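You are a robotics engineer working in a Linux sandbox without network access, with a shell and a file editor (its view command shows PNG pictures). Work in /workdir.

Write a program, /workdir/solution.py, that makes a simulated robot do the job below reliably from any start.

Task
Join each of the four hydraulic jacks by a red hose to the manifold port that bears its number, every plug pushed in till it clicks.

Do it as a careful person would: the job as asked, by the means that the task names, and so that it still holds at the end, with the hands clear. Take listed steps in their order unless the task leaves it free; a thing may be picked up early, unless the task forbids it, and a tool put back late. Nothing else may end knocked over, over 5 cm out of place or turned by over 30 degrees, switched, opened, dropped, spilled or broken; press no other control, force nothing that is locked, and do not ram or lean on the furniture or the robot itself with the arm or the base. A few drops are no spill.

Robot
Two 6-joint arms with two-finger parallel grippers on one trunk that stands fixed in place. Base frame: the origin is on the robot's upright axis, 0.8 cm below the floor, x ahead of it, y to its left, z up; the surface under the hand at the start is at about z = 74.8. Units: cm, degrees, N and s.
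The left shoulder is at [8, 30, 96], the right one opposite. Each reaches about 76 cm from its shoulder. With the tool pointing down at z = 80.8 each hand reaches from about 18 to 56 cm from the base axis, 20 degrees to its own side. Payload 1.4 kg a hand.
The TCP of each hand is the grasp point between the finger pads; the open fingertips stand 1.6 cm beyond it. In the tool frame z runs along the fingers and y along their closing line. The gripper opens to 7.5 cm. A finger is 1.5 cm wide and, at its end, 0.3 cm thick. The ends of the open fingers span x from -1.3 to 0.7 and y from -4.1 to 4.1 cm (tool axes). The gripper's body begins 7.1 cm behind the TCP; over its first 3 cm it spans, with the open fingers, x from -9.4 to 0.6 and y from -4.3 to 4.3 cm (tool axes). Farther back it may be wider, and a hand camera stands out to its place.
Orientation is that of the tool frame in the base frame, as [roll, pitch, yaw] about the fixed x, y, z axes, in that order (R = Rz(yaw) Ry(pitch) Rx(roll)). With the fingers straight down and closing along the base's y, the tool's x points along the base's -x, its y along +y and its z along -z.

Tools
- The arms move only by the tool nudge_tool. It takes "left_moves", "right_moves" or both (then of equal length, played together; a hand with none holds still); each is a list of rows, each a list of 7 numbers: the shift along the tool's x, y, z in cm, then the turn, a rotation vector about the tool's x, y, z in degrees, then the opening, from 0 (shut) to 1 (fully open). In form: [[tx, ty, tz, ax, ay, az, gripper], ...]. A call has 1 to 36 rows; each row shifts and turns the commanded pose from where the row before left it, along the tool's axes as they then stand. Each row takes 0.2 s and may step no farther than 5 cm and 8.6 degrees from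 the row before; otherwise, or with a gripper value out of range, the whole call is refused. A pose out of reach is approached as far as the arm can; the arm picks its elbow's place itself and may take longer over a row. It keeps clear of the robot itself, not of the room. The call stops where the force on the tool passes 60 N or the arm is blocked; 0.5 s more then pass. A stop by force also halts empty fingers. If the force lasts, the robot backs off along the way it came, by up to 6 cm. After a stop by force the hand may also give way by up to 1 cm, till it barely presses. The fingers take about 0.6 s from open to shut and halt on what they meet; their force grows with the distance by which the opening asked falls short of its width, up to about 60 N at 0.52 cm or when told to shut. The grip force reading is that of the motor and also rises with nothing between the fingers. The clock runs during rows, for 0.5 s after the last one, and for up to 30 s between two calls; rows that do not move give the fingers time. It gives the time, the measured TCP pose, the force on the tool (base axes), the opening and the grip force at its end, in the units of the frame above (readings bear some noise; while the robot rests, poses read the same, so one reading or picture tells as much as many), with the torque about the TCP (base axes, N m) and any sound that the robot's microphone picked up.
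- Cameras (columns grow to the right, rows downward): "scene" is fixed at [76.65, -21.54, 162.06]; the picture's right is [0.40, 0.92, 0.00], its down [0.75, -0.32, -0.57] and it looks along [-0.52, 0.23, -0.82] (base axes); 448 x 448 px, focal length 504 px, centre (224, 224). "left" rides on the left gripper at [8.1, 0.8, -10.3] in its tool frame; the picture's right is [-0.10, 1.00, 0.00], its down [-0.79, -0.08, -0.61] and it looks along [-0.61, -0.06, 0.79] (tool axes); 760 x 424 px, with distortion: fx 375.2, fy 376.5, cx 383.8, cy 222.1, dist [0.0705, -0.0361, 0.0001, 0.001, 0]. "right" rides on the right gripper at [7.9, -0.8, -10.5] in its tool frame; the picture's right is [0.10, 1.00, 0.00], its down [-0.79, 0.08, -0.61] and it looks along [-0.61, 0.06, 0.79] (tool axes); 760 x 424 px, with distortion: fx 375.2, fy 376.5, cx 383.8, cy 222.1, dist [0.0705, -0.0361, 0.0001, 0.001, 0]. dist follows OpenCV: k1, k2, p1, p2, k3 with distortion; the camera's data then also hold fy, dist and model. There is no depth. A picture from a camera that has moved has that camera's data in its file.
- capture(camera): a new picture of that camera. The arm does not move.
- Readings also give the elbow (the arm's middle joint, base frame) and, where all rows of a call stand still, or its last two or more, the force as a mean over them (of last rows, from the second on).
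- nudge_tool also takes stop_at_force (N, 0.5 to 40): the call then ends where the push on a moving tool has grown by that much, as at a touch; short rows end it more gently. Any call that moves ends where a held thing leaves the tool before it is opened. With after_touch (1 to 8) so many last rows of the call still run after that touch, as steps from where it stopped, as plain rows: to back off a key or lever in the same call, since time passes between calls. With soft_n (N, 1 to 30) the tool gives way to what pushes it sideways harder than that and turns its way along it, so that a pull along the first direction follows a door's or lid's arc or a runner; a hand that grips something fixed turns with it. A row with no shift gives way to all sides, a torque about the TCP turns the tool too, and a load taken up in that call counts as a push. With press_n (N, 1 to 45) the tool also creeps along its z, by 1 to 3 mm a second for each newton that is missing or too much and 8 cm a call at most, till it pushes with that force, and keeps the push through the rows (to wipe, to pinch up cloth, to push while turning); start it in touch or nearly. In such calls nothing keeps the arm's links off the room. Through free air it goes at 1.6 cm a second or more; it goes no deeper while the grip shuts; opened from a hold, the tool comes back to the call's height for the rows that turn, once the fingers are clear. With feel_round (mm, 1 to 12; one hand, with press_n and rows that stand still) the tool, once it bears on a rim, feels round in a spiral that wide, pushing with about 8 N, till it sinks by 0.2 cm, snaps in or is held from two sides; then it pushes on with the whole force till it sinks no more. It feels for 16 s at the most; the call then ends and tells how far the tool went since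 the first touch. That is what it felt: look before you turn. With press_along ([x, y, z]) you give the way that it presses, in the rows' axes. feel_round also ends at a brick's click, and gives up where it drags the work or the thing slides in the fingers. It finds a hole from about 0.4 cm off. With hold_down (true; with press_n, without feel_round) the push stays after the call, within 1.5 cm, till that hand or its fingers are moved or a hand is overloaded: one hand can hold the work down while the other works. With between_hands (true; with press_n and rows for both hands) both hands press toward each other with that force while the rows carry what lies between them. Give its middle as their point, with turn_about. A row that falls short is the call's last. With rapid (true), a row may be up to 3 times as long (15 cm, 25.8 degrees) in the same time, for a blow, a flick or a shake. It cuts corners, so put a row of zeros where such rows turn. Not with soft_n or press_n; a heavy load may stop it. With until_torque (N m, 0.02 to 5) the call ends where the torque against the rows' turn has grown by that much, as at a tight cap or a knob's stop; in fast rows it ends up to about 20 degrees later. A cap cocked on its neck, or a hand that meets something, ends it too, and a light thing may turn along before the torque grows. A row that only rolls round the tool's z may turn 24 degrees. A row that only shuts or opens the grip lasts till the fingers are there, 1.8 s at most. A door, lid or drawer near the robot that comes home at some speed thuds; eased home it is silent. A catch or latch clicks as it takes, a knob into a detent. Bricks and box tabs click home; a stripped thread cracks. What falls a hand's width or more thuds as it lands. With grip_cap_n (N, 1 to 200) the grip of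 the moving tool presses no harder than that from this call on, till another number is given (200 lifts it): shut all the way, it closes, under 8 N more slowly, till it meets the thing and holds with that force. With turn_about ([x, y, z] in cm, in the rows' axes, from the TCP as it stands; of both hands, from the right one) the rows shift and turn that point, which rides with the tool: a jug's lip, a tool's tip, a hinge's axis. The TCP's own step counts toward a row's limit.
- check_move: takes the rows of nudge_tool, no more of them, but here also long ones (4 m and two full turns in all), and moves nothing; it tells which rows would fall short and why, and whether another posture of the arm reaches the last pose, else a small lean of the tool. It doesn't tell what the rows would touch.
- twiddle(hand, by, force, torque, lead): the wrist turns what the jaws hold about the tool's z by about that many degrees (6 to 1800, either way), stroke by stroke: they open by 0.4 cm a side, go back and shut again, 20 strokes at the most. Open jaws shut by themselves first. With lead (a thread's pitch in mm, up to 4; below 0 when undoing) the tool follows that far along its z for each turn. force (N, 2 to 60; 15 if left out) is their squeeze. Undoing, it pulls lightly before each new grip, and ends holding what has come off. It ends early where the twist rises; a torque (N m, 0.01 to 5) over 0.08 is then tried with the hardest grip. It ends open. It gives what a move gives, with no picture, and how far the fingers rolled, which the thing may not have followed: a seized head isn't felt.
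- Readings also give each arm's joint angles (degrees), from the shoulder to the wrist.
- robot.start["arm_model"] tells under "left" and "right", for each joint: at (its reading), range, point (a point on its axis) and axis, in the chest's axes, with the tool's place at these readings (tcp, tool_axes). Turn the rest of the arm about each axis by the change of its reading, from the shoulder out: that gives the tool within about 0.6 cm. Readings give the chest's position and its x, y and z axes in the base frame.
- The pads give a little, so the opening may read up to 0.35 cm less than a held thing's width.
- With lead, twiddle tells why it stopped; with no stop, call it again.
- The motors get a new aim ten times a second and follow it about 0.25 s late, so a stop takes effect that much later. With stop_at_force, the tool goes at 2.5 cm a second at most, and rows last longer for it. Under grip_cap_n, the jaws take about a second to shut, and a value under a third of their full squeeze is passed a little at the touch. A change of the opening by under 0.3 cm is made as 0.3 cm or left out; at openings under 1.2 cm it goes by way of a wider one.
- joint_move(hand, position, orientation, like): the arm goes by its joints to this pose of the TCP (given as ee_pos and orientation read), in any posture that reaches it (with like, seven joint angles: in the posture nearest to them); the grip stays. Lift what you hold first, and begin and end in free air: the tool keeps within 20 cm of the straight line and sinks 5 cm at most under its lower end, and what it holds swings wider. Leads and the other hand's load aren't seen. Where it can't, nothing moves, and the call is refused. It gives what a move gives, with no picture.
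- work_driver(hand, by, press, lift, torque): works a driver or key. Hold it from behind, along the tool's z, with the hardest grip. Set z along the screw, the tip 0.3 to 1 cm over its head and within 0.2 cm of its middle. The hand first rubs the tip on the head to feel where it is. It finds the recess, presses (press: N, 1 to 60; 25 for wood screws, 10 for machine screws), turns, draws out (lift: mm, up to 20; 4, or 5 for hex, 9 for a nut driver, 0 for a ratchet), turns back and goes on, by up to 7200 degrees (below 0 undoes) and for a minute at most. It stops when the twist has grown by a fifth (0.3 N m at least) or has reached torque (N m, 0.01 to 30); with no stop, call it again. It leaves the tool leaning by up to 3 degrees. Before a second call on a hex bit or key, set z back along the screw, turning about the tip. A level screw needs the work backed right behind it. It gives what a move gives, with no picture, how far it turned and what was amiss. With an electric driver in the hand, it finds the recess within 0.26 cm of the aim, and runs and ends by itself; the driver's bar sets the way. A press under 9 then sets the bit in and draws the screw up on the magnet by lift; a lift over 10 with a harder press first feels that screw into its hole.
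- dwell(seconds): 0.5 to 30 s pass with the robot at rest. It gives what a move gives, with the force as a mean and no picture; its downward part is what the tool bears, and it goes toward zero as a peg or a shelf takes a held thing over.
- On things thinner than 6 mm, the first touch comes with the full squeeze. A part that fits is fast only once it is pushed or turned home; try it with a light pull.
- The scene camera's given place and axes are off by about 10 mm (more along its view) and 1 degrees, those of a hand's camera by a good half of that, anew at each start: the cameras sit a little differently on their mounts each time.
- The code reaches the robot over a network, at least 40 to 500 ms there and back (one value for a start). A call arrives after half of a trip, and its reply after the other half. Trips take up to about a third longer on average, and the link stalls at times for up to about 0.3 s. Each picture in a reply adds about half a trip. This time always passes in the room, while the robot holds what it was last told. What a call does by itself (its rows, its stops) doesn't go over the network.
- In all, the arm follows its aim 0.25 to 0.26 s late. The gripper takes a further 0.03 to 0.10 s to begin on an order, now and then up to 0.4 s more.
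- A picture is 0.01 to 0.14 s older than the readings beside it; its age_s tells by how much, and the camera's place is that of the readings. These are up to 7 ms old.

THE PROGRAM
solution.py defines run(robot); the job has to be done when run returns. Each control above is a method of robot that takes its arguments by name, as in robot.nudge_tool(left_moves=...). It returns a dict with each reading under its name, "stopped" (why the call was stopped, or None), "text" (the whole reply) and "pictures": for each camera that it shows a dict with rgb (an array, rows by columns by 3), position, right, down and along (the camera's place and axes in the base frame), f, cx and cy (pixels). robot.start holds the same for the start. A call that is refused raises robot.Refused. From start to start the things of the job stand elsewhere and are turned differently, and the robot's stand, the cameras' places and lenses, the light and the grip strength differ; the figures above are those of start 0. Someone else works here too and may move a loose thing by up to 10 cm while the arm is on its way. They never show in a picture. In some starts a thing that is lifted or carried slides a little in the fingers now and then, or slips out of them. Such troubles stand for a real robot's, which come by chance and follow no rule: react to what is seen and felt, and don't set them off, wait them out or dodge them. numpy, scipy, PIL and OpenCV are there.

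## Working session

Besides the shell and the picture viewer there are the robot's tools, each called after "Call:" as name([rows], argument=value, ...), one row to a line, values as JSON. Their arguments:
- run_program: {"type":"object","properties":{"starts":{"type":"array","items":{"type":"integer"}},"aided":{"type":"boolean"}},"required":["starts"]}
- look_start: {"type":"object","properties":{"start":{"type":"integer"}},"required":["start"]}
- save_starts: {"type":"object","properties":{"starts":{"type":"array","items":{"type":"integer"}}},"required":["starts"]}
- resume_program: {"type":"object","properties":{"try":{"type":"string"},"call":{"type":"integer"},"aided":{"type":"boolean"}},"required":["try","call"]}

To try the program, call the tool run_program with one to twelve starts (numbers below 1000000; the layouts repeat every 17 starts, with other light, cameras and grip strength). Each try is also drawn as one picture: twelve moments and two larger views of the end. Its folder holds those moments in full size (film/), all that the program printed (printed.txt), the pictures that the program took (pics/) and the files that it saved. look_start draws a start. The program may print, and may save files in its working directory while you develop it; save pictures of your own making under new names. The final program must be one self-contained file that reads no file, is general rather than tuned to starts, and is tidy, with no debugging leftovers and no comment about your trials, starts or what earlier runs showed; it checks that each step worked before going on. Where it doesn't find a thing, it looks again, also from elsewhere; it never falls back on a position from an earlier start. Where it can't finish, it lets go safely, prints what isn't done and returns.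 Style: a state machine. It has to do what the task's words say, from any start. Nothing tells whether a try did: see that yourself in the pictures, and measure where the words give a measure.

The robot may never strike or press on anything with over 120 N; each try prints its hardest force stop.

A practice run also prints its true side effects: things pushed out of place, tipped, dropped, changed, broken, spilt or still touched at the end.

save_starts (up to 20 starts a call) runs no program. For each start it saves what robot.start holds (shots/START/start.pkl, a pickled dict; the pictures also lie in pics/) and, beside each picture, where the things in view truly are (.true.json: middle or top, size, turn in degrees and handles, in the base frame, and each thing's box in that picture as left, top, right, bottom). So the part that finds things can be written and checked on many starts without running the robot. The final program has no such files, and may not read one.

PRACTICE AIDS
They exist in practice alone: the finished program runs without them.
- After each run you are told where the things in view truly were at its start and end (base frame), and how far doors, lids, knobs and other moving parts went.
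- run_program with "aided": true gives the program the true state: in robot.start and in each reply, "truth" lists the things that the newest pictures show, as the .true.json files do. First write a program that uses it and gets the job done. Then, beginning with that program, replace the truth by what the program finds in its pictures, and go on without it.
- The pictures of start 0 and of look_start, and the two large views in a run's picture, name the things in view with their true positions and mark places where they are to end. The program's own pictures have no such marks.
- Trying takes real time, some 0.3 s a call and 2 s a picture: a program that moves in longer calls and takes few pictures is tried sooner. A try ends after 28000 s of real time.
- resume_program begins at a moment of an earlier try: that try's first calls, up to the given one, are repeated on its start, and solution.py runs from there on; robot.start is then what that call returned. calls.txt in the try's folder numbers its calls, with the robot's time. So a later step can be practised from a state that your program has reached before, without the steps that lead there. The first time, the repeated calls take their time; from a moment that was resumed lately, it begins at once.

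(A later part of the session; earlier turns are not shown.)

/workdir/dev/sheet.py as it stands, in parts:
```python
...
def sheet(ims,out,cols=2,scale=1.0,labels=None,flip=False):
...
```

View /workdir/v/a.png

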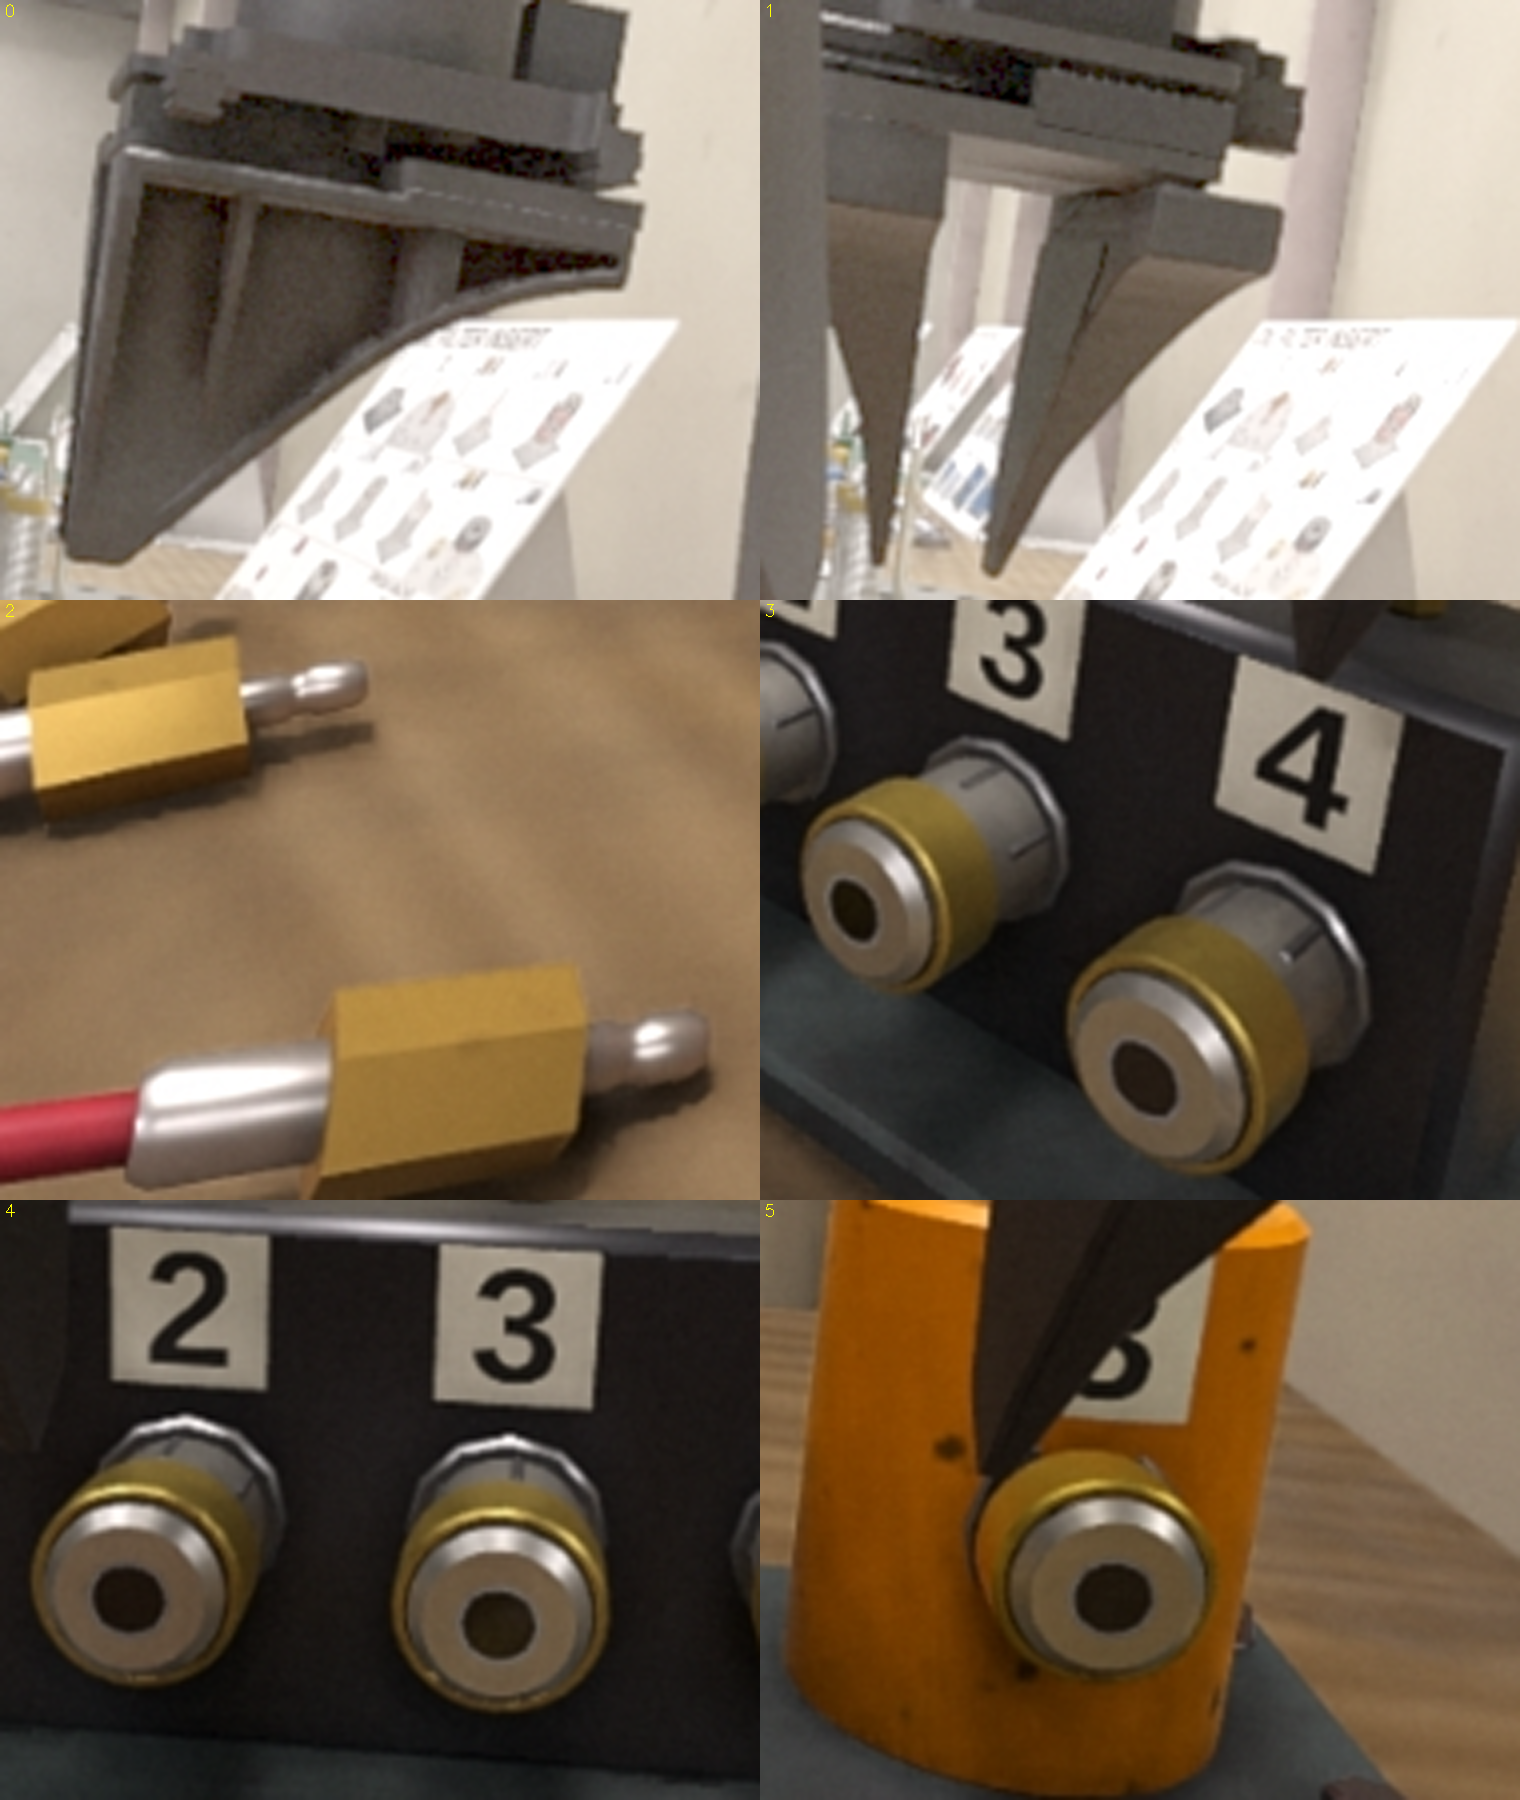

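```bash
cd /workdir; cat > dev/cam.py <<'EOF'
import numpy as np, cv2
from scipy.spatial.transform import Rotation as Rot
class Cam:
    def __init__(s,pic):
        s.rgb=pic['rgb']; s.t=np.array(pic['position'],float)
        s.R=Rot.from_matrix(np.array([pic['right'],pic['down'],pic['along']]).T).as_matrix()
        s.K=np.array([[pic['f'],0,pic['cx']],[0,pic.get('fy',pic['f']),pic['cy']],[0,0,1.]]); s.d=np.array(pic.get('dist',[0]*5),float)
    def pc(s,Q):
        x=Q[...,0]/Q[...,2]; y=Q[...,1]/Q[...,2]; r2=x*x+y*y; k1,k2,p1,p2,k3=s.d
        k=1+r2*(k1+r2*(k2+r2*k3))
        return np.stack([s.K[0,0]*(x*k+2*p1*x*y+p2*(r2+2*x*x))+s.K[0,2],s.K[1,1]*(y*k+p1*(r2+2*y*y)+2*p2*x*y)+s.K[1,2]],-1)
    def proj(s,P): return s.pc((np.asarray(P,float)-s.t)@s.R)
    def ray(s,uv):
        n=cv2.undistortPoints(np.array(uv,float).reshape(-1,1,2),s.K,s.d).reshape(-1,2)
        d=np.c_[n,np.ones(len(n))]@s.R.T
        return d/np.linalg.norm(d,axis=1)[:,None]
def tri(cams,uvs):
    A=np.zeros((3,3));b=np.zeros(3)
    for c,uv in zip(cams,uvs):
        d=c.ray(uv)[0]; M=np.eye(3)-np.outer(d,d); A+=M; b+=M@c.t
    return np.linalg.solve(A,b)
EOF
cat > dev/recon.py <<'EOF'
import sys; sys.path.insert(0,'/workdir/dev')
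from cam import *; from sheet import *
import pickle
from scipy.optimize import least_squares
np.set_printoptions(precision=2,suppress=True,linewidth=200)
L=pickle.load(open('/workdir/runs/003_start0/log.pkl','rb'))
C=[Cam(l['pic']) for l in L]
# clicks in the sheets (flipped); sockets s0..s7 from left (+y) to right (-y)
clicks={
0:dict(s2=(126,212),s3=(171,215),s4=(215,219),s6=(346,226),s7=(434,237)),
1:dict(s0=(853,277),s2=(1036,289),s3=(1081,292),s4=(1129,296),s5=(1177,301),s6=(1276,311),s7=(1384,321)),
2:dict(s4=(60,667),s5=(132,670),s6=(272,684),s7=(414,696)),
3:dict(s1=(819,664),s2=(960,675),s3=(1030,680),s4=(1102,686),s5=(1177,693),s6=(1334,705),s7=(1507,720)),
4:dict(s2=(156,1089),s3=(238,1098),s4=(320,1104),s5=(403,1111),s6=(579,1123)),
5:dict(s1=(795,1094),s2=(973,1110),s3=(1062,1117),s4=(1154,1123),s5=(1250,1130),s6=(1458,1147)),
6:dict(s4=(54,1509),s5=(145,1517),s6=(323,1532),s7=(508,1551)),
7:dict(s2=(923,1446),s3=(945,1460),s4=(972,1476),s5=(1003,1494),s6=(1084,1542),s7=(1215,1616)),
8:dict(s0=(155,188),s1=(202,213),s2=(265,249),s3=(309,272),s4=(363,307),s5=(436,349)),
10:dict(s6=(264,818),s7=(408,762)),
11:dict(s3=(775,829),s4=(843,835),s5=(912,840)),
13:dict(s2=(868,1106),s3=(915,1127),s4=(968,1152),s5=(1025,1181),s6=(1165,1254)),
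14:dict(s2=(453,340),s3=(481,367),s4=(519,403)),
}
obs=[]
def bore(c,uv):
    g=cv2.cvtColor(c.rgb,cv2.COLOR_RGB2GRAY).astype(np.float32)
    u,v=int(round(uv[0])),int(round(uv[1])); h=16
    P=cv2.getRectSubPix(g,(2*h+1,2*h+1),(u,v)); P=cv2.resize(P,None,fx=4,fy=4,interpolation=cv2.INTER_CUBIC)
    m=P.shape[0]//2; w=P[m-10:m+10,m-10:m+10]; k=np.unravel_index(np.argmin(cv2.GaussianBlur(P,(0,0),3)[m-10:m+10,m-10:m+10]),w.shape); k=(k[0]+m-10,k[1]+m-10)
    lo=P[k]; hi=np.percentile(P[m-40:m+40,m-40:m+40],75)
    n,lab,st,ce=cv2.connectedComponentsWithStats((P<(lo+hi)/2).astype(np.uint8))
    l=lab[k]
    if st[l,4]>4500: return None
    return np.array([u,v])+(ce[l]+0.5)/4-0.5-h, st[l,2:4]/4
for i,d in clicks.items():
    for n,(x,y) in d.items():
        uv=(759-x%760,423-y%424); r=bore(C[i],uv)
        if r is None or np.linalg.norm(r[0]-uv)>3: print('skip',i,n); continue
        obs.append((i,n,r[0]))
# sift tracks
sift=cv2.SIFT_create(3000,contrastThreshold=0.02)
ids=[0,1,2,3,4,5,6,7,8,9,10,11,12,13,14]
mask=(np.max([cv2.cvtColor(C[i].rgb,cv2.COLOR_RGB2GRAY) for i in range(14)],0)>95).astype(np.uint8); mask[330:]=0
mask=cv2.erode(mask,np.ones((15,15),np.uint8))
kp={i:sift.detectAndCompute(cv2.cvtColor(C[i].rgb,cv2.COLOR_RGB2GRAY),mask) for i in ids}
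pairs=[]
for a in ids:
    for b in ids:
        if b<=a: continue
        for m,n in cv2.BFMatcher().knnMatch(kp[a][1],kp[b][1],k=2):
            if m.distance<0.75*n.distance:
                ua,ub=kp[a][0][m.queryIdx].pt,kp[b][0][m.trainIdx].pt
                X=tri([C[a],C[b]],[ua,ub])
                if np.linalg.norm(C[a].proj(X)-ua)<12 and np.linalg.norm(C[b].proj(X)-ub)<12 and 72<X[2]<95 and 30<X[0]<90: pairs.append((a,b,ua,ub))
print(len(pairs))
pickle.dump((obs,pairs),open('/workdir/dev/obs.pkl','wb'))
for n in sorted({o[1] for o in obs}):
    o=[q for q in obs if q[1]==n]
    if len(o)>1:
        X=tri([C[q[0]] for q in o],[q[2] for q in o]); print(n,X,[np.round(np.linalg.norm(C[q[0]].proj(X)-q[2]),1).item() for q in o])
EOF
python3 dev/recon.py
```

```text
skip 0 s6
skip 1 s0
skip 1 s2
skip 1 s3
skip 1 s4
skip 1 s5
skip 2 s5
skip 3 s1
skip 3 s2
skip 4 s2
skip 4 s6
skip 5 s1
skip 7 s2
skip 7 s3
skip 7 s4
skip 7 s5
skip 8 s0
skip 8 s1
skip 8 s3
skip 11 s5
skip 13 s2
skip 13 s3
skip 13 s4
skip 13 s5
skip 14 s4
1861
s2 [48.15  6.13 78.61] [0.7, 15.6, 8.9, 13.1]
s3 [48.17  2.04 79.02] [5.4, 10.5, 5.7, 8.6, 22.5, 19.9]
s4 [48.73 -2.25 79.03] [8.3, 11.8, 4.1, 1.3, 7.8, 21.7, 1.1, 24.0]
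s5 [49.48 -6.55 78.64] [3.3, 0.5, 5.3, 5.9, 7.5]
s6 [ 49.   -15.58  79.07] [14.4, 2.1, 3.3, 19.0, 3.5, 2.8, 5.6, 11.5]
s7 [ 48.47 -24.35  79.47] [8.5, 14.0, 3.5, 10.1, 18.9, 1.2, 10.1]
```

```bash
cd /workdir; cat > dev/recon2.py <<'EOF'
exec(open('/workdir/dev/recon.py').read().split('# sift tracks')[0])
from kin import Kin
S=pickle.load(open('/workdir/shots/0/start.pkl','rb'))
obs=[]
for i,d in clicks.items():
    for n,(x,y) in d.items():
        uv=np.array((759-x%760,423-y%424),float); r=bore(C[i],uv)
        obs.append((i,n,uv if (r is None or np.linalg.norm(r[0]-uv)>3) else r[0]))
sift=cv2.SIFT_create(3000,contrastThreshold=0.02)
ids=list(range(15))
mask=(np.max([cv2.cvtColor(C[i].rgb,cv2.COLOR_RGB2GRAY) for i in range(14)],0)>95).astype(np.uint8); mask[340:]=0
mask=cv2.erode(mask,np.ones((15,15),np.uint8))
kp={i:sift.detectAndCompute(cv2.cvtColor(C[i].rgb,cv2.COLOR_RGB2GRAY),mask) for i in ids}
pairs=[]
for a in ids:
    for b in ids:
        if b<=a: continue
        for m,n in cv2.BFMatcher().knnMatch(kp[a][1],kp[b][1],k=2):
            if m.distance<0.75*n.distance:
                ua,ub=kp[a][0][m.queryIdx].pt,kp[b][0][m.trainIdx].pt
                X=tri([C[a],C[b]],[ua,ub])
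                if np.linalg.norm(C[a].proj(X)-ua)<20 and np.linalg.norm(C[b].proj(X)-ub)<20 and 70<X[2]<95 and 30<X[0]<90: pairs.append((a,b,ua,ub))
A=np.array([p[0] for p in pairs]);B=np.array([p[1] for p in pairs])
def loc(c,uv):
    return c.ray(uv)[0]@c.R
dA=np.array([loc(C[p[0]],p[2]) for p in pairs]); dB=np.array([loc(C[p[1]],p[3]) for p in pairs])
# plug hex centroids in picture 0,1,3 (manual, flipped)
plugs=[(0,(113,255),[46.2,10.1,75.8]),(0,(172,268),[45.2,3.1,75.8]),(0,(175,328),[39.4,-0.5,76.0]),(0,(212,327),[39.9,-3.7,75.8]),(0,(319,331),[40.6,-13.9,76]),(0,(399,366),[38.7,-21.2,75.8]),
(1,(1012,338),[46.2,10.1,75.8]),(1,(1080,353),[45.2,3.1,75.8]),(1,(848,361),[42,24.1,75.8]),(1,(782,366),[40.6,29.7,75.8]),(3,(922,753),[46.2,10.1,75.8]),(3,(1022,775),[45.2,3.1,75.8]),
(8,(212,302),[46.2,10.1,75.8]),(8,(255,362),[45.2,3.1,75.8]),(8,(80,248),[42,24.1,75.8]),(8,(44,232),[40.6,29.7,75.8]),(9,(935,313),[38.7,-21.2,75.8]),(9,(967,257),[40.6,-13.9,76]),(7,(912,1664),[38.7,-21.2,75.8]),(7,(834,1577),[39.9,-3.7,75.8]),(7,(897,1517),[45.2,3.1,75.8]),(7,(882,1487),[46.2,10.1,75.8]),
(14,(412,367),[46.2,10.1,75.8]),(14,(346,308),[42,24.1,75.8]),(13,(828,1160),[46.2,10.1,75.8]),(13,(878,1213),[45.2,3.1,75.8])]
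plugs=[p for p in plugs if not(p[0]==7 and p[2][1]==-21.2)]+[(7,(912,1664),[40.6,-13.9,76])]
R0=np.array([C[i].R for i in ids]); t0=np.array([C[i].t for i in ids])
X0=np.array([[48.5,y,79] for y in [25,16,6.5,2,-2.3,-6.5,-15.6,-24.4]])
def unpack(x):
    P=x[:90].reshape(15,6); return Rot.from_rotvec(P[:,3:],degrees=True).as_matrix()@R0, t0+P[:,:3], x[90:].reshape(8,3),P
def res(x):
    R,t,X,P=unpack(x)
    a=np.einsum('nij,nj->ni',R[A],dA); b=np.einsum('nij,nj->ni',R[B],dB); e=t[B]-t[A]
    n=np.cross(e,a); m=np.cross(e,b)
    r1=375*np.sum(n*b,1)/np.sqrt(np.sum(n*n,1)+np.sum(m*m,1))*0.6
    r2=[C[0].pc((X[int(n[1])]-t[i])@R[i])-uv for i,n,uv in obs]
    r3=[(C[0].pc((np.array(p)-t[i])@R[i])-(759-x%760,423-y%424))*0.7 for i,(x,y),p in plugs]
    return np.r_[r1,np.ravel(r2)*2,np.ravel(r3),(P/[4,4,4,10,10,10]).ravel()]
x=np.r_[np.zeros(90),X0.ravel()]
for sc in (8,3,1):
    x=least_squares(res,x,loss='cauchy',f_scale=sc,max_nfev=40).x
R,t,X,P=unpack(x); r=res(x)
print(np.median(np.abs(r[:len(A)])), np.abs(r[len(A):len(A)+2*len(obs)]).max()/2)
print(r[len(A)+2*len(obs):-90].reshape(-1,2).T)
print(X); print(np.linalg.norm(np.diff(X,axis=0),axis=1))
for i in ids: print(i,P[i],L[i]['r']['right_joint angles'])
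pickle.dump((R,t,X),open('/workdir/dev/ba.pkl','wb'))
EOF
python3 dev/recon2.py | grep -v skip
```

```text
0.1792545254790101 5.211876573515667
[[ 0.69  0.83 -0.5  -0.17 -1.32  1.18 -0.59  0.35 -0.47  0.53  0.76  0.07 -0.99 -0.33 -0.73  0.06  2.22 -1.65 -0.89  0.78  0.36 -0.26  0.7  -1.11 -3.02  0.25]
 [ 0.05 -1.46  0.22 -0.21 -0.83  0.51  0.28 -1.9  -0.86 -2.22  2.91 -0.29  0.31 -0.28 -0.89 -0.02  1.08 -0.48  0.99  1.41  0.22  0.89  0.31  1.21 -0.29 -1.14]]
[[ 49.05  27.63  78.96]
 [ 48.69  17.19  79.85]
 [ 49.37   8.43  79.35]
 [ 49.17   3.63  79.52]
 [ 49.28  -0.99  79.57]
 [ 49.43  -5.6   79.6 ]
 [ 49.72 -14.73  79.65]
 [ 49.94 -23.75  79.75]]
[10.48  8.8   4.8   4.63  4.61  9.14  9.01]
0 [-0.92  0.06  0.13  0.61 -4.01  2.13] [15.7, 19.8, 0.0, 77.4, 83.2, 89.9, 15.8]
1 [-1.29  0.43  0.09  1.53 -3.51  2.12] [37.2, 33.7, 0.0, 53.5, 84.5, 95.9, 36.4]
2 [-0.63 -0.18  0.45  0.14 -2.93  2.5 ] [11.9, 23.5, 0.0, 98.4, 43.0, 93.7, 12.2]
3 [-1.16  0.29  0.04  0.98 -3.45  2.04] [33.4, 39.8, 0.0, 73.1, 54.2, 97.6, 32.2]
4 [-1.21  0.28  0.12  0.51 -3.46  1.8 ] [37.7, 30.3, 0.0, 102.8, 18.7, 110.6, 32.5]
5 [-1.14  0.3   0.33  0.61 -2.59  1.85] [40.4, 37.5, 0.0, 92.0, 21.7, 111.9, 34.7]
6 [-0.98 -0.06  0.65 -0.33 -2.93  2.15] [19.7, 22.5, 0.0, 118.1, 6.4, 101.7, 16.5]
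7 [-0.49 -0.41  0.11 -0.12 -5.34  2.58] [8.5, 19.9, 0.0, 111.9, 20.6, 76.6, -23.4]
8 [-0.53 -0.12  0.35  1.09 -3.52  2.19] [31.7, 30.8, 0.0, 94.7, 24.3, 88.1, -3.2]
9 [ 0.94 -1.57  0.33  0.27 -4.54  3.5 ] [-12.6, 29.6, 0.0, 85.4, 57.8, 61.3, -75.3]
10 [-1.25  0.21  0.28 -0.22 -3.69  2.08] [15.0, 25.3, 0.0, 86.7, 53.3, 103.6, 43.2]
11 [-0.21 -0.24 -0.25  0.09 -3.85  1.75] [12.8, 49.2, 0.0, 32.8, 88.1, 92.4, 12.6]
12 [ 0.4  -0.29 -0.51  0.57 -3.64  1.43] [22.5, 55.3, 0.0, 21.9, 86.9, 92.3, 10.8]
13 [-0.43 -0.3  -0.27  0.84 -3.86  1.89] [21.8, 52.3, 0.0, 42.5, 75.6, 90.5, 1.9]
14 [ 0.02 -0.2   0.53  1.31 -4.95  1.86] [24.7, -3.1, 0.0, 127.8, 20.6, 60.3, -34.9]
```

```bash
cd /workdir; cat > dev/recon3.py <<'EOF'
import sys; sys.path.insert(0,'/workdir/dev')
from cam import *; from sheet import *
import pickle
np.set_printoptions(precision=2,suppress=True,linewidth=200)
L=pickle.load(open('/workdir/runs/003_start0/log.pkl','rb'))
C=[Cam(l['pic']) for l in L]
R,t,X=pickle.load(open('/workdir/dev/ba.pkl','rb'))
ey=X[3]-X[7]; ey/=np.linalg.norm(ey); ex=np.cross(ey,[0,0,1]); ex/=np.linalg.norm(ex); ez=np.cross(ex,ey); F=np.array([ex,ey,ez]).T; O=(X[3]+X[4])/2
for i in range(15): C[i].R=F.T@R[i]; C[i].t=F.T@(t[i]-O)
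def T(name,d):
    cs=[C[i] for i in d]; uv=[np.array((759-x%760,423-y%424),float) for x,y in d.values()]
    P=tri(cs,uv); print(name,P,[round(float(np.linalg.norm(c.proj(P)-u)),1) for c,u in zip(cs,uv)])
if __name__=='__main__':
    print((X-O)@F)
    T('lab4 m',{1:(1182,257),2:(149,606),3:(1180,623),4:(406,1045),6:(178,1448),8:(476,271),10:(55,799),11:(926,771),13:(1052,1114),14:(619,401)})
    T('lab3 m',{0:(217,178),1:(1131,254),2:(80,602),3:(1108,620),4:(332,1039),5:(1158,1050),6:(98,1441),8:(403,241),11:(858,766),13:(991,1089),14:(560,360)})
    T('lab j4',{0:(347,200),1:(1279,278),3:(1338,649),4:(574,1065),5:(1443,1077),6:(332,1471),7:(1108,1494),10:(254,759),11:(1054,807),13:(1186,1198)})
    T('lab j3',{0:(437,207),2:(418,643),7:(1244,1551),10:(396,712),11:(1195,823)})
    T('gauge4',{1:(1182,205),3:(1185,540),4:(413,962),11:(917,700),12:(297,1164),13:(1070,1036),14:(657,327)})
    T('jack4 top',{0:(350,150),1:(1283,225),6:(345,1395),7:(1145,1428),10:(236,676),11:(1061,724),13:(1211,1107),9:(1130,161)})
    T('jack3 top',{0:(440,155),1:(1388,231),2:(422,566),10:(375,640),11:(1200,738),9:(1172,197)})
    T('plate corner top',{0:(481,258),1:(1423,346),2:(487,741),6:(602,1632),9:(1121,373),10:(464,773)})
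    T('plate back',{9:(1225,356)}|{0:(477,203)})
    T('manifold top corner',{1:(1206,236),3:(1221,592),4:(451,1025),8:(534,252),13:(1086,1099),10:(77,763)})
    T('bolt',{0:(306,234),1:(1215,313),2:(215,698),3:(1234,717),4:(468,1158),5:(1317,1183),6:(239,1570),7:(1051,1550),13:(1102,1217)})
    # finger of the left hand, side view (picture 15)
    def rect(c,o,a,b,w,h,s):
        u,v=np.meshgrid(np.arange(w*s)/s,np.arange(h*s)/s); P=np.array(o)+u[...,None]*a+v[...,None]*b
        m=c.proj(P).astype(np.float32); return cv2.remap(c.rgb[:,:,::-1],m[...,0],m[...,1],cv2.INTER_CUBIC)
    ims=[]
    for i,x,y in [(5,0,10),(5,3.0,10),(8,3.0,10),(6,0,-10),(6,1.9,-10),(7,1.9,-10)]:
        im=rect(C[i],[x,y,8],np.array([0,-1,0]),np.array([0,0,-1]),20,12,38).copy()
        for k in range(20): cv2.line(im,(k*38,0),(k*38,456),(0,255,0),1)
        for k in range(12): cv2.line(im,(0,k*38),(760,k*38),(0,255,0),1)
        ims.append(im)
    sheet(ims,'/workdir/v/a.png')
EOF
python3 dev/recon3.py
```

```text
[[  0.57  26.31  -0.36]
 [ -0.08  15.88   0.44]
 [  0.34   7.1   -0.13]
 [  0.01   2.31  -0.01]
 [ -0.01  -2.31   0.01]
 [  0.02  -6.93  -0.  ]
 [  0.04 -16.06  -0.03]
 [  0.01 -25.08  -0.01]]
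lab4 m [ 3.27 -6.99  2.94] [2.8, 1.7, 0.5, 2.6, 1.2, 1.0, 1.4, 0.7, 1.4, 1.0]
lab3 m [ 3.28 -2.28  2.92] [0.4, 0.6, 1.6, 0.7, 0.2, 0.2, 0.6, 0.4, 0.1, 2.0, 0.7]
lab j4 [  1.84 -16.1    2.7 ] [0.3, 0.3, 0.7, 0.9, 1.6, 1.2, 0.7, 1.0, 0.1, 0.9]
lab j3 [  1.78 -25.07   2.73] [1.0, 0.6, 1.3, 0.6, 0.4]
gauge4 [ 5.32 -6.99  7.67] [1.0, 1.0, 1.3, 3.0, 3.3, 4.9, 0.6]
jack4 top [  5.05 -16.09   6.44] [0.7, 2.3, 1.1, 2.5, 2.8, 4.2, 3.5, 2.1]
jack3 top [  5.42 -25.13   6.22] [2.6, 3.3, 1.5, 1.3, 0.5, 3.1]
plate corner top [  0.98 -30.58  -4.41] [1.1, 1.3, 2.2, 2.5, 3.3, 3.3]
plate back [  9.22 -30.67  -4.41] [1.8, 1.1]
manifold top corner [ 3.66 -9.18  4.81] [6.3, 5.4, 10.9, 4.1, 1.0, 23.4]
bolt [  1.7  -11.02  -3.42] [0.4, 1.1, 1.5, 0.6, 0.5, 1.2, 1.3, 0.4, 1.6]
```

View /workdir/v/a.png

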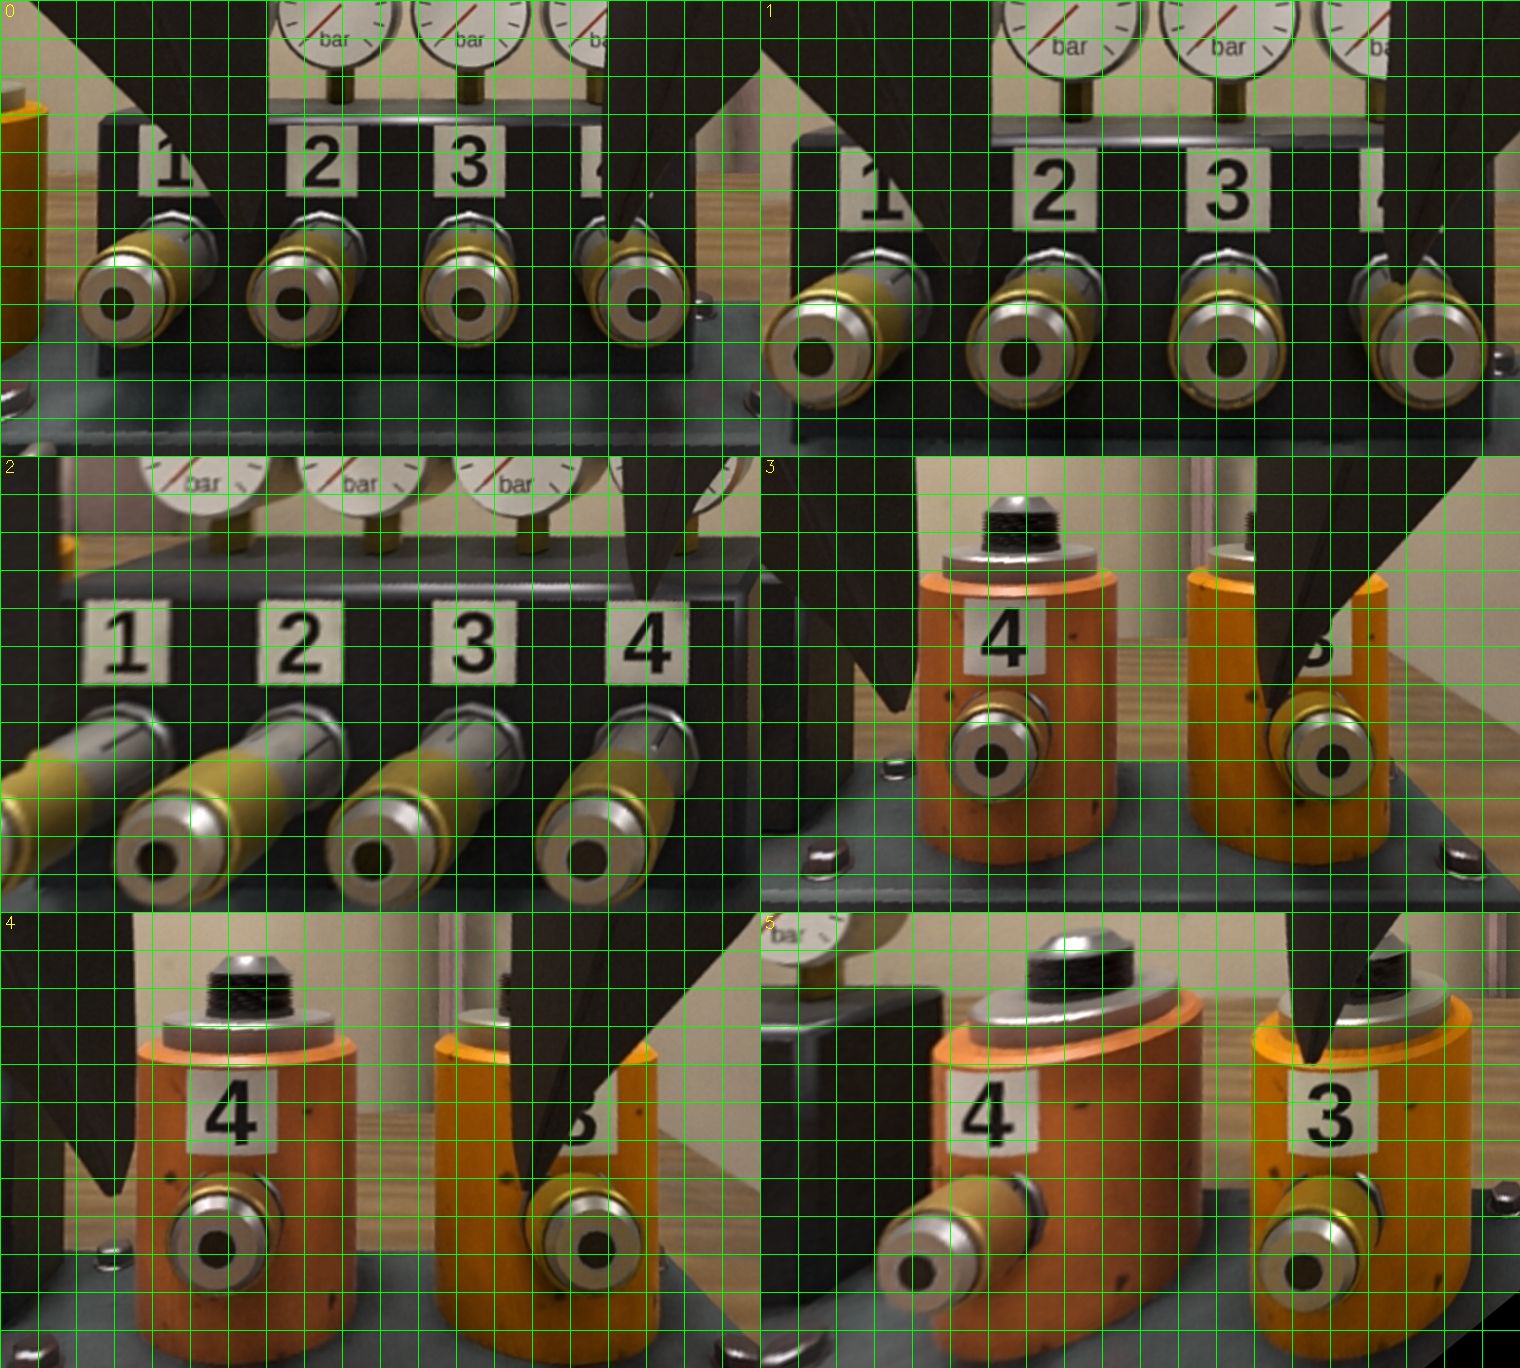

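```bash
cd /workdir; cat > dev/digits.py <<'EOF'
import sys; sys.path.insert(0,'/workdir/dev')
from recon3 import *
def rect(c,o,a,b,w,h,s):
    u,v=np.meshgrid((np.arange(round(w*s))+.5)/s,(np.arange(round(h*s))+.5)/s); P=np.array(o)+u[...,None]*a+v[...,None]*b
    m=c.proj(P).astype(np.float32); return cv2.remap(c.rgb[:,:,1].astype(np.float32),m[...,0],m[...,1],cv2.INTER_CUBIC)
Y=[6.9,2.3,-2.3,-6.9]; ims=[]; out=[]
for d,views in enumerate([(4,8,3),(5,8,6),(5,4,6,8),(4,6,8)]):
    acc=[]
    for i in views:
        im=rect(C[i],[3.25,Y[d]+1.6,2.9+1.6],np.array([0,-1,0]),np.array([0,0,-1]),3.2,3.2,50)
        lo,hi=np.percentile(im,[15,85]); im=(im-lo)/(hi-lo)
        m=(im>0.5).astype(np.uint8); n,lab,st,ce=cv2.connectedComponentsWithStats(m); k=1+np.argmax(st[1:,4])
        cs,_=cv2.findContours((lab==k).astype(np.uint8),cv2.RETR_EXTERNAL,cv2.CHAIN_APPROX_NONE); f=np.zeros_like(m); cv2.drawContours(f,cs,-1,1,-1)
        M=cv2.moments(f); cx,cy=M['m10']/M['m00'],M['m01']/M['m00']; print(d+1,i,(cx-79.5)/50,(cy-79.5)/50,np.sqrt(12*M['mu20']/M['m00'])/50,np.sqrt(12*M['mu02']/M['m00'])/50)
        acc.append(cv2.getRectSubPix(im,(110,110),(cx,cy)))
    a=np.clip(np.mean(acc,0),0,1); a=np.clip((a-0.1)/0.8,0,1); ims.append((a*255).astype(np.uint8)); out.append(cv2.resize(a,(22,22),interpolation=cv2.INTER_AREA))
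sheet(ims,'/workdir/v/a.png',cols=4,scale=2)
ch=' .+#'
for r in range(22): print('|'.join(''.join('#+-.'[min(3,int(v*3+0.5))] for v in o[r]) for o in out))
EOF
python3 dev/digits.py
```

```text
1 4 -0.05775571791613714 -0.0902223634053368 2.2394999760824352 2.245761653451428Traceback (most recent call last):
  File "/workdir/dev/digits.py", line 15, in <module>
    acc.append(cv2.getRectSubPix(im,(110,110),(cx,cy)))
               ~~~~~~~~~~~~~~~~~^^^^^^^^^^^^^^^^^^^^^^
cv2.error: OpenCV(4.12.0) /io/opencv/modules/imgproc/src/samplers.cpp:420: error: (-210:Unsupported format or combination of formats) Unsupported combination of input and output formats in function 'getRectSubPix'
```

```bash
cd /workdir; sed -i 's/getRectSubPix(im,/getRectSubPix(im.astype(np.float32),/' dev/digits.py; python3 dev/digits.py
```

```text
1 4 -0.05775571791613714 -0.0902223634053368 2.2394999760824352 2.245761653451428
1 8 -0.09745997201927566 -0.07693455619462157 2.267286914014342 2.2703899056897483
1 3 -0.06868489276455335 -0.05391232618430365 2.2434721047315973 2.2635893788279082
2 5 0.004976315965041067 -0.2890459670424977 2.421704333312442 2.672837635163647
2 8 -0.03929864430687246 -0.0702178512655749 2.2531558565091276 2.2624747238859935
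2 6 -0.015583971330835595 -0.06043166639517836 2.1981916992447825 2.2279717822319913
3 5 -0.05906203892362811 -0.22353193283215064 2.338886986887054 2.58079655977311
3 4 -0.0046258239627763945 -0.32713971823704285 2.4487032412688348 2.7049490356963752
3 6 0.0024810470034316266 -0.06551033437076058 2.2317126622819043 2.2448705153640756
3 8 -0.0042211652794293284 -0.07082600079270719 2.2364224707616898 2.2542745007916873
4 4 0.0239964873064028 -0.06662781414657502 2.2366643356397824 2.2392343668699004
4 6 -0.003790037913452693 -0.2970388286050465 2.395331525207001 2.7098874839481595
4 8 0.017861936720996993 -0.06369766698625767 2.225727537969506 2.2432055870609697
......................|+-....................|......................|......................
......................|+-....................|......................|....................--
..........---.........|+.........-...........|-.....................|......................
........-+###-........|-......--++++--.......|........------........|...........-+++.......
.......-#####-........|-.....-++++++++-......|.......-++++++-.......|..........-++++.......
......+##+###-........|-.....+##+--+#+-......|......-++++++#+-......|..........++###-......
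......+#--###-........|-....-+##----##+......|......-##+--+##+......|.........-++###-......
......-...###-........|......++--..-##+......|......-++--.-###-.....|........-++-###-......
..........###-........|......---...-###......|......---...-###-.....|........+++-+##-......
..........###-........|............+##+......|...........--##+......|.......-++--+##-......
..........###.........|...........-+##-......|.........-+++++-......|......-+++-.+##-......
..........###.........|.........-++##-.......|.........-++##+-......|......+++-..+##-......
..........###.........|........-++#+--.......|..........++##+-......|.....-++--..+##-......
..........###.........|.......-++#+--........|..........--+##+-.....|.....+##+---+##+-.....
..........###.........|......-++#+--.........|......--....-+##-.....|.....+###+++####+-....
..........###.........|......++#+-...........|.....-++-....+##+.....|.....+#+++++###++-....
......----###---......|.....-+##+------......|.....-+++-..-+##-.....|.....-------###---....
.....-+#########+.....|.....+####++++++......|......+##+--+##+-.....|.....-------###--.....
.....-##########+.....|.....+###+++++++......|......-+#++++#++-.....|............+##-......
......----------......|.....-+---------.....-|......--+++++++-......|............-++.......
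......................|.....-----------.....-|.......--------.......|.............--.......
......................|..............-......-|-........---..........|.............---......
```

```bash
cd /workdir; sed -i 's/\[(4,8,3),(5,8,6),(5,4,6,8),(4,6,8)\]/[(4,8),(8,6),(6,8),(4,8)]/; s/(110,110)/(112,112)/' dev/digits.py; python3 dev/digits.py
```

```text
1 4 -0.05775571791613714 -0.0902223634053368 2.2394999760824352 2.245761653451428
1 8 -0.09745997201927566 -0.07693455619462157 2.267286914014342 2.2703899056897483
2 8 -0.03929864430687246 -0.0702178512655749 2.2531558565091276 2.2624747238859935
2 6 -0.015583971330835595 -0.06043166639517836 2.1981916992447825 2.2279717822319913
3 6 0.0024810470034316266 -0.06551033437076058 2.2317126622819043 2.2448705153640756
3 8 -0.0042211652794293284 -0.07082600079270719 2.2364224707616898 2.2542745007916873
4 4 0.0239964873064028 -0.06662781414657502 2.2366643356397824 2.2392343668699004
4 8 0.017861936720996993 -0.06369766698625767 2.225727537969506 2.2432055870609697
-.....................|#+...................-|-.....................|-..................---
-.....................|+-....................|-.....................|-.....................
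-.....................|+-....................|-.....................|......................
-........+##+.........|+......-++##++-.......|........++##++-.......|...........+##+.......
.......-+####-........|+.....-#######+-......|-.....-########-......|..........-####-......
......-######-........|+.....+##+--+##+......|-.....+##+--+##+......|..........+####-......
......+#--+##-........|+....-##+...-##+......|.....-##+...-###......|.........+#####-......
......--..+##-........|-....----....+#+.....-|......---....###......|........-##-+##-......
..........+##-........|-...........-##+.....-|............-##+......|........+#+.+##-......
..........+##-........|............+##-.....-|.........---###-......|.......+##..+##-......
..........+##.........|..........-+##+......-|.........+###+-.......|......-##-..+##-......
..........+##.........|.........-###+.......-|.........+####+.......|......+#+...+##-......
..........+##-........|........-###+........-|...........-+##+......|.....+##....+##-......
..........+##.........|.......-###-.........-|.............+##-.....|.....###++++###+-.....
..........+#+.........|......-###-..........-|.....--+-....+##-....-|....-############-....
..........##+.........|.....-###-...........-|.....+##+....###-....-|.....+++++++###++.....
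......----###----.....|.....+###+----+-.....-|.....-###+--+###.....-|............+##-......
.....-+#########+.....|.....+##########-....-|......-########-.....-|............###.......
.....-+#########+.....|.....+#########+.....-|.......-++###+-......-|............+##......-
.......---------.....-|.....................-|.....................-|.............-........
.....................-|.....................-|.....................-|.....................-
-................-...-|..-----.--.........-.-|-....................-|-......---.....-.....-
```

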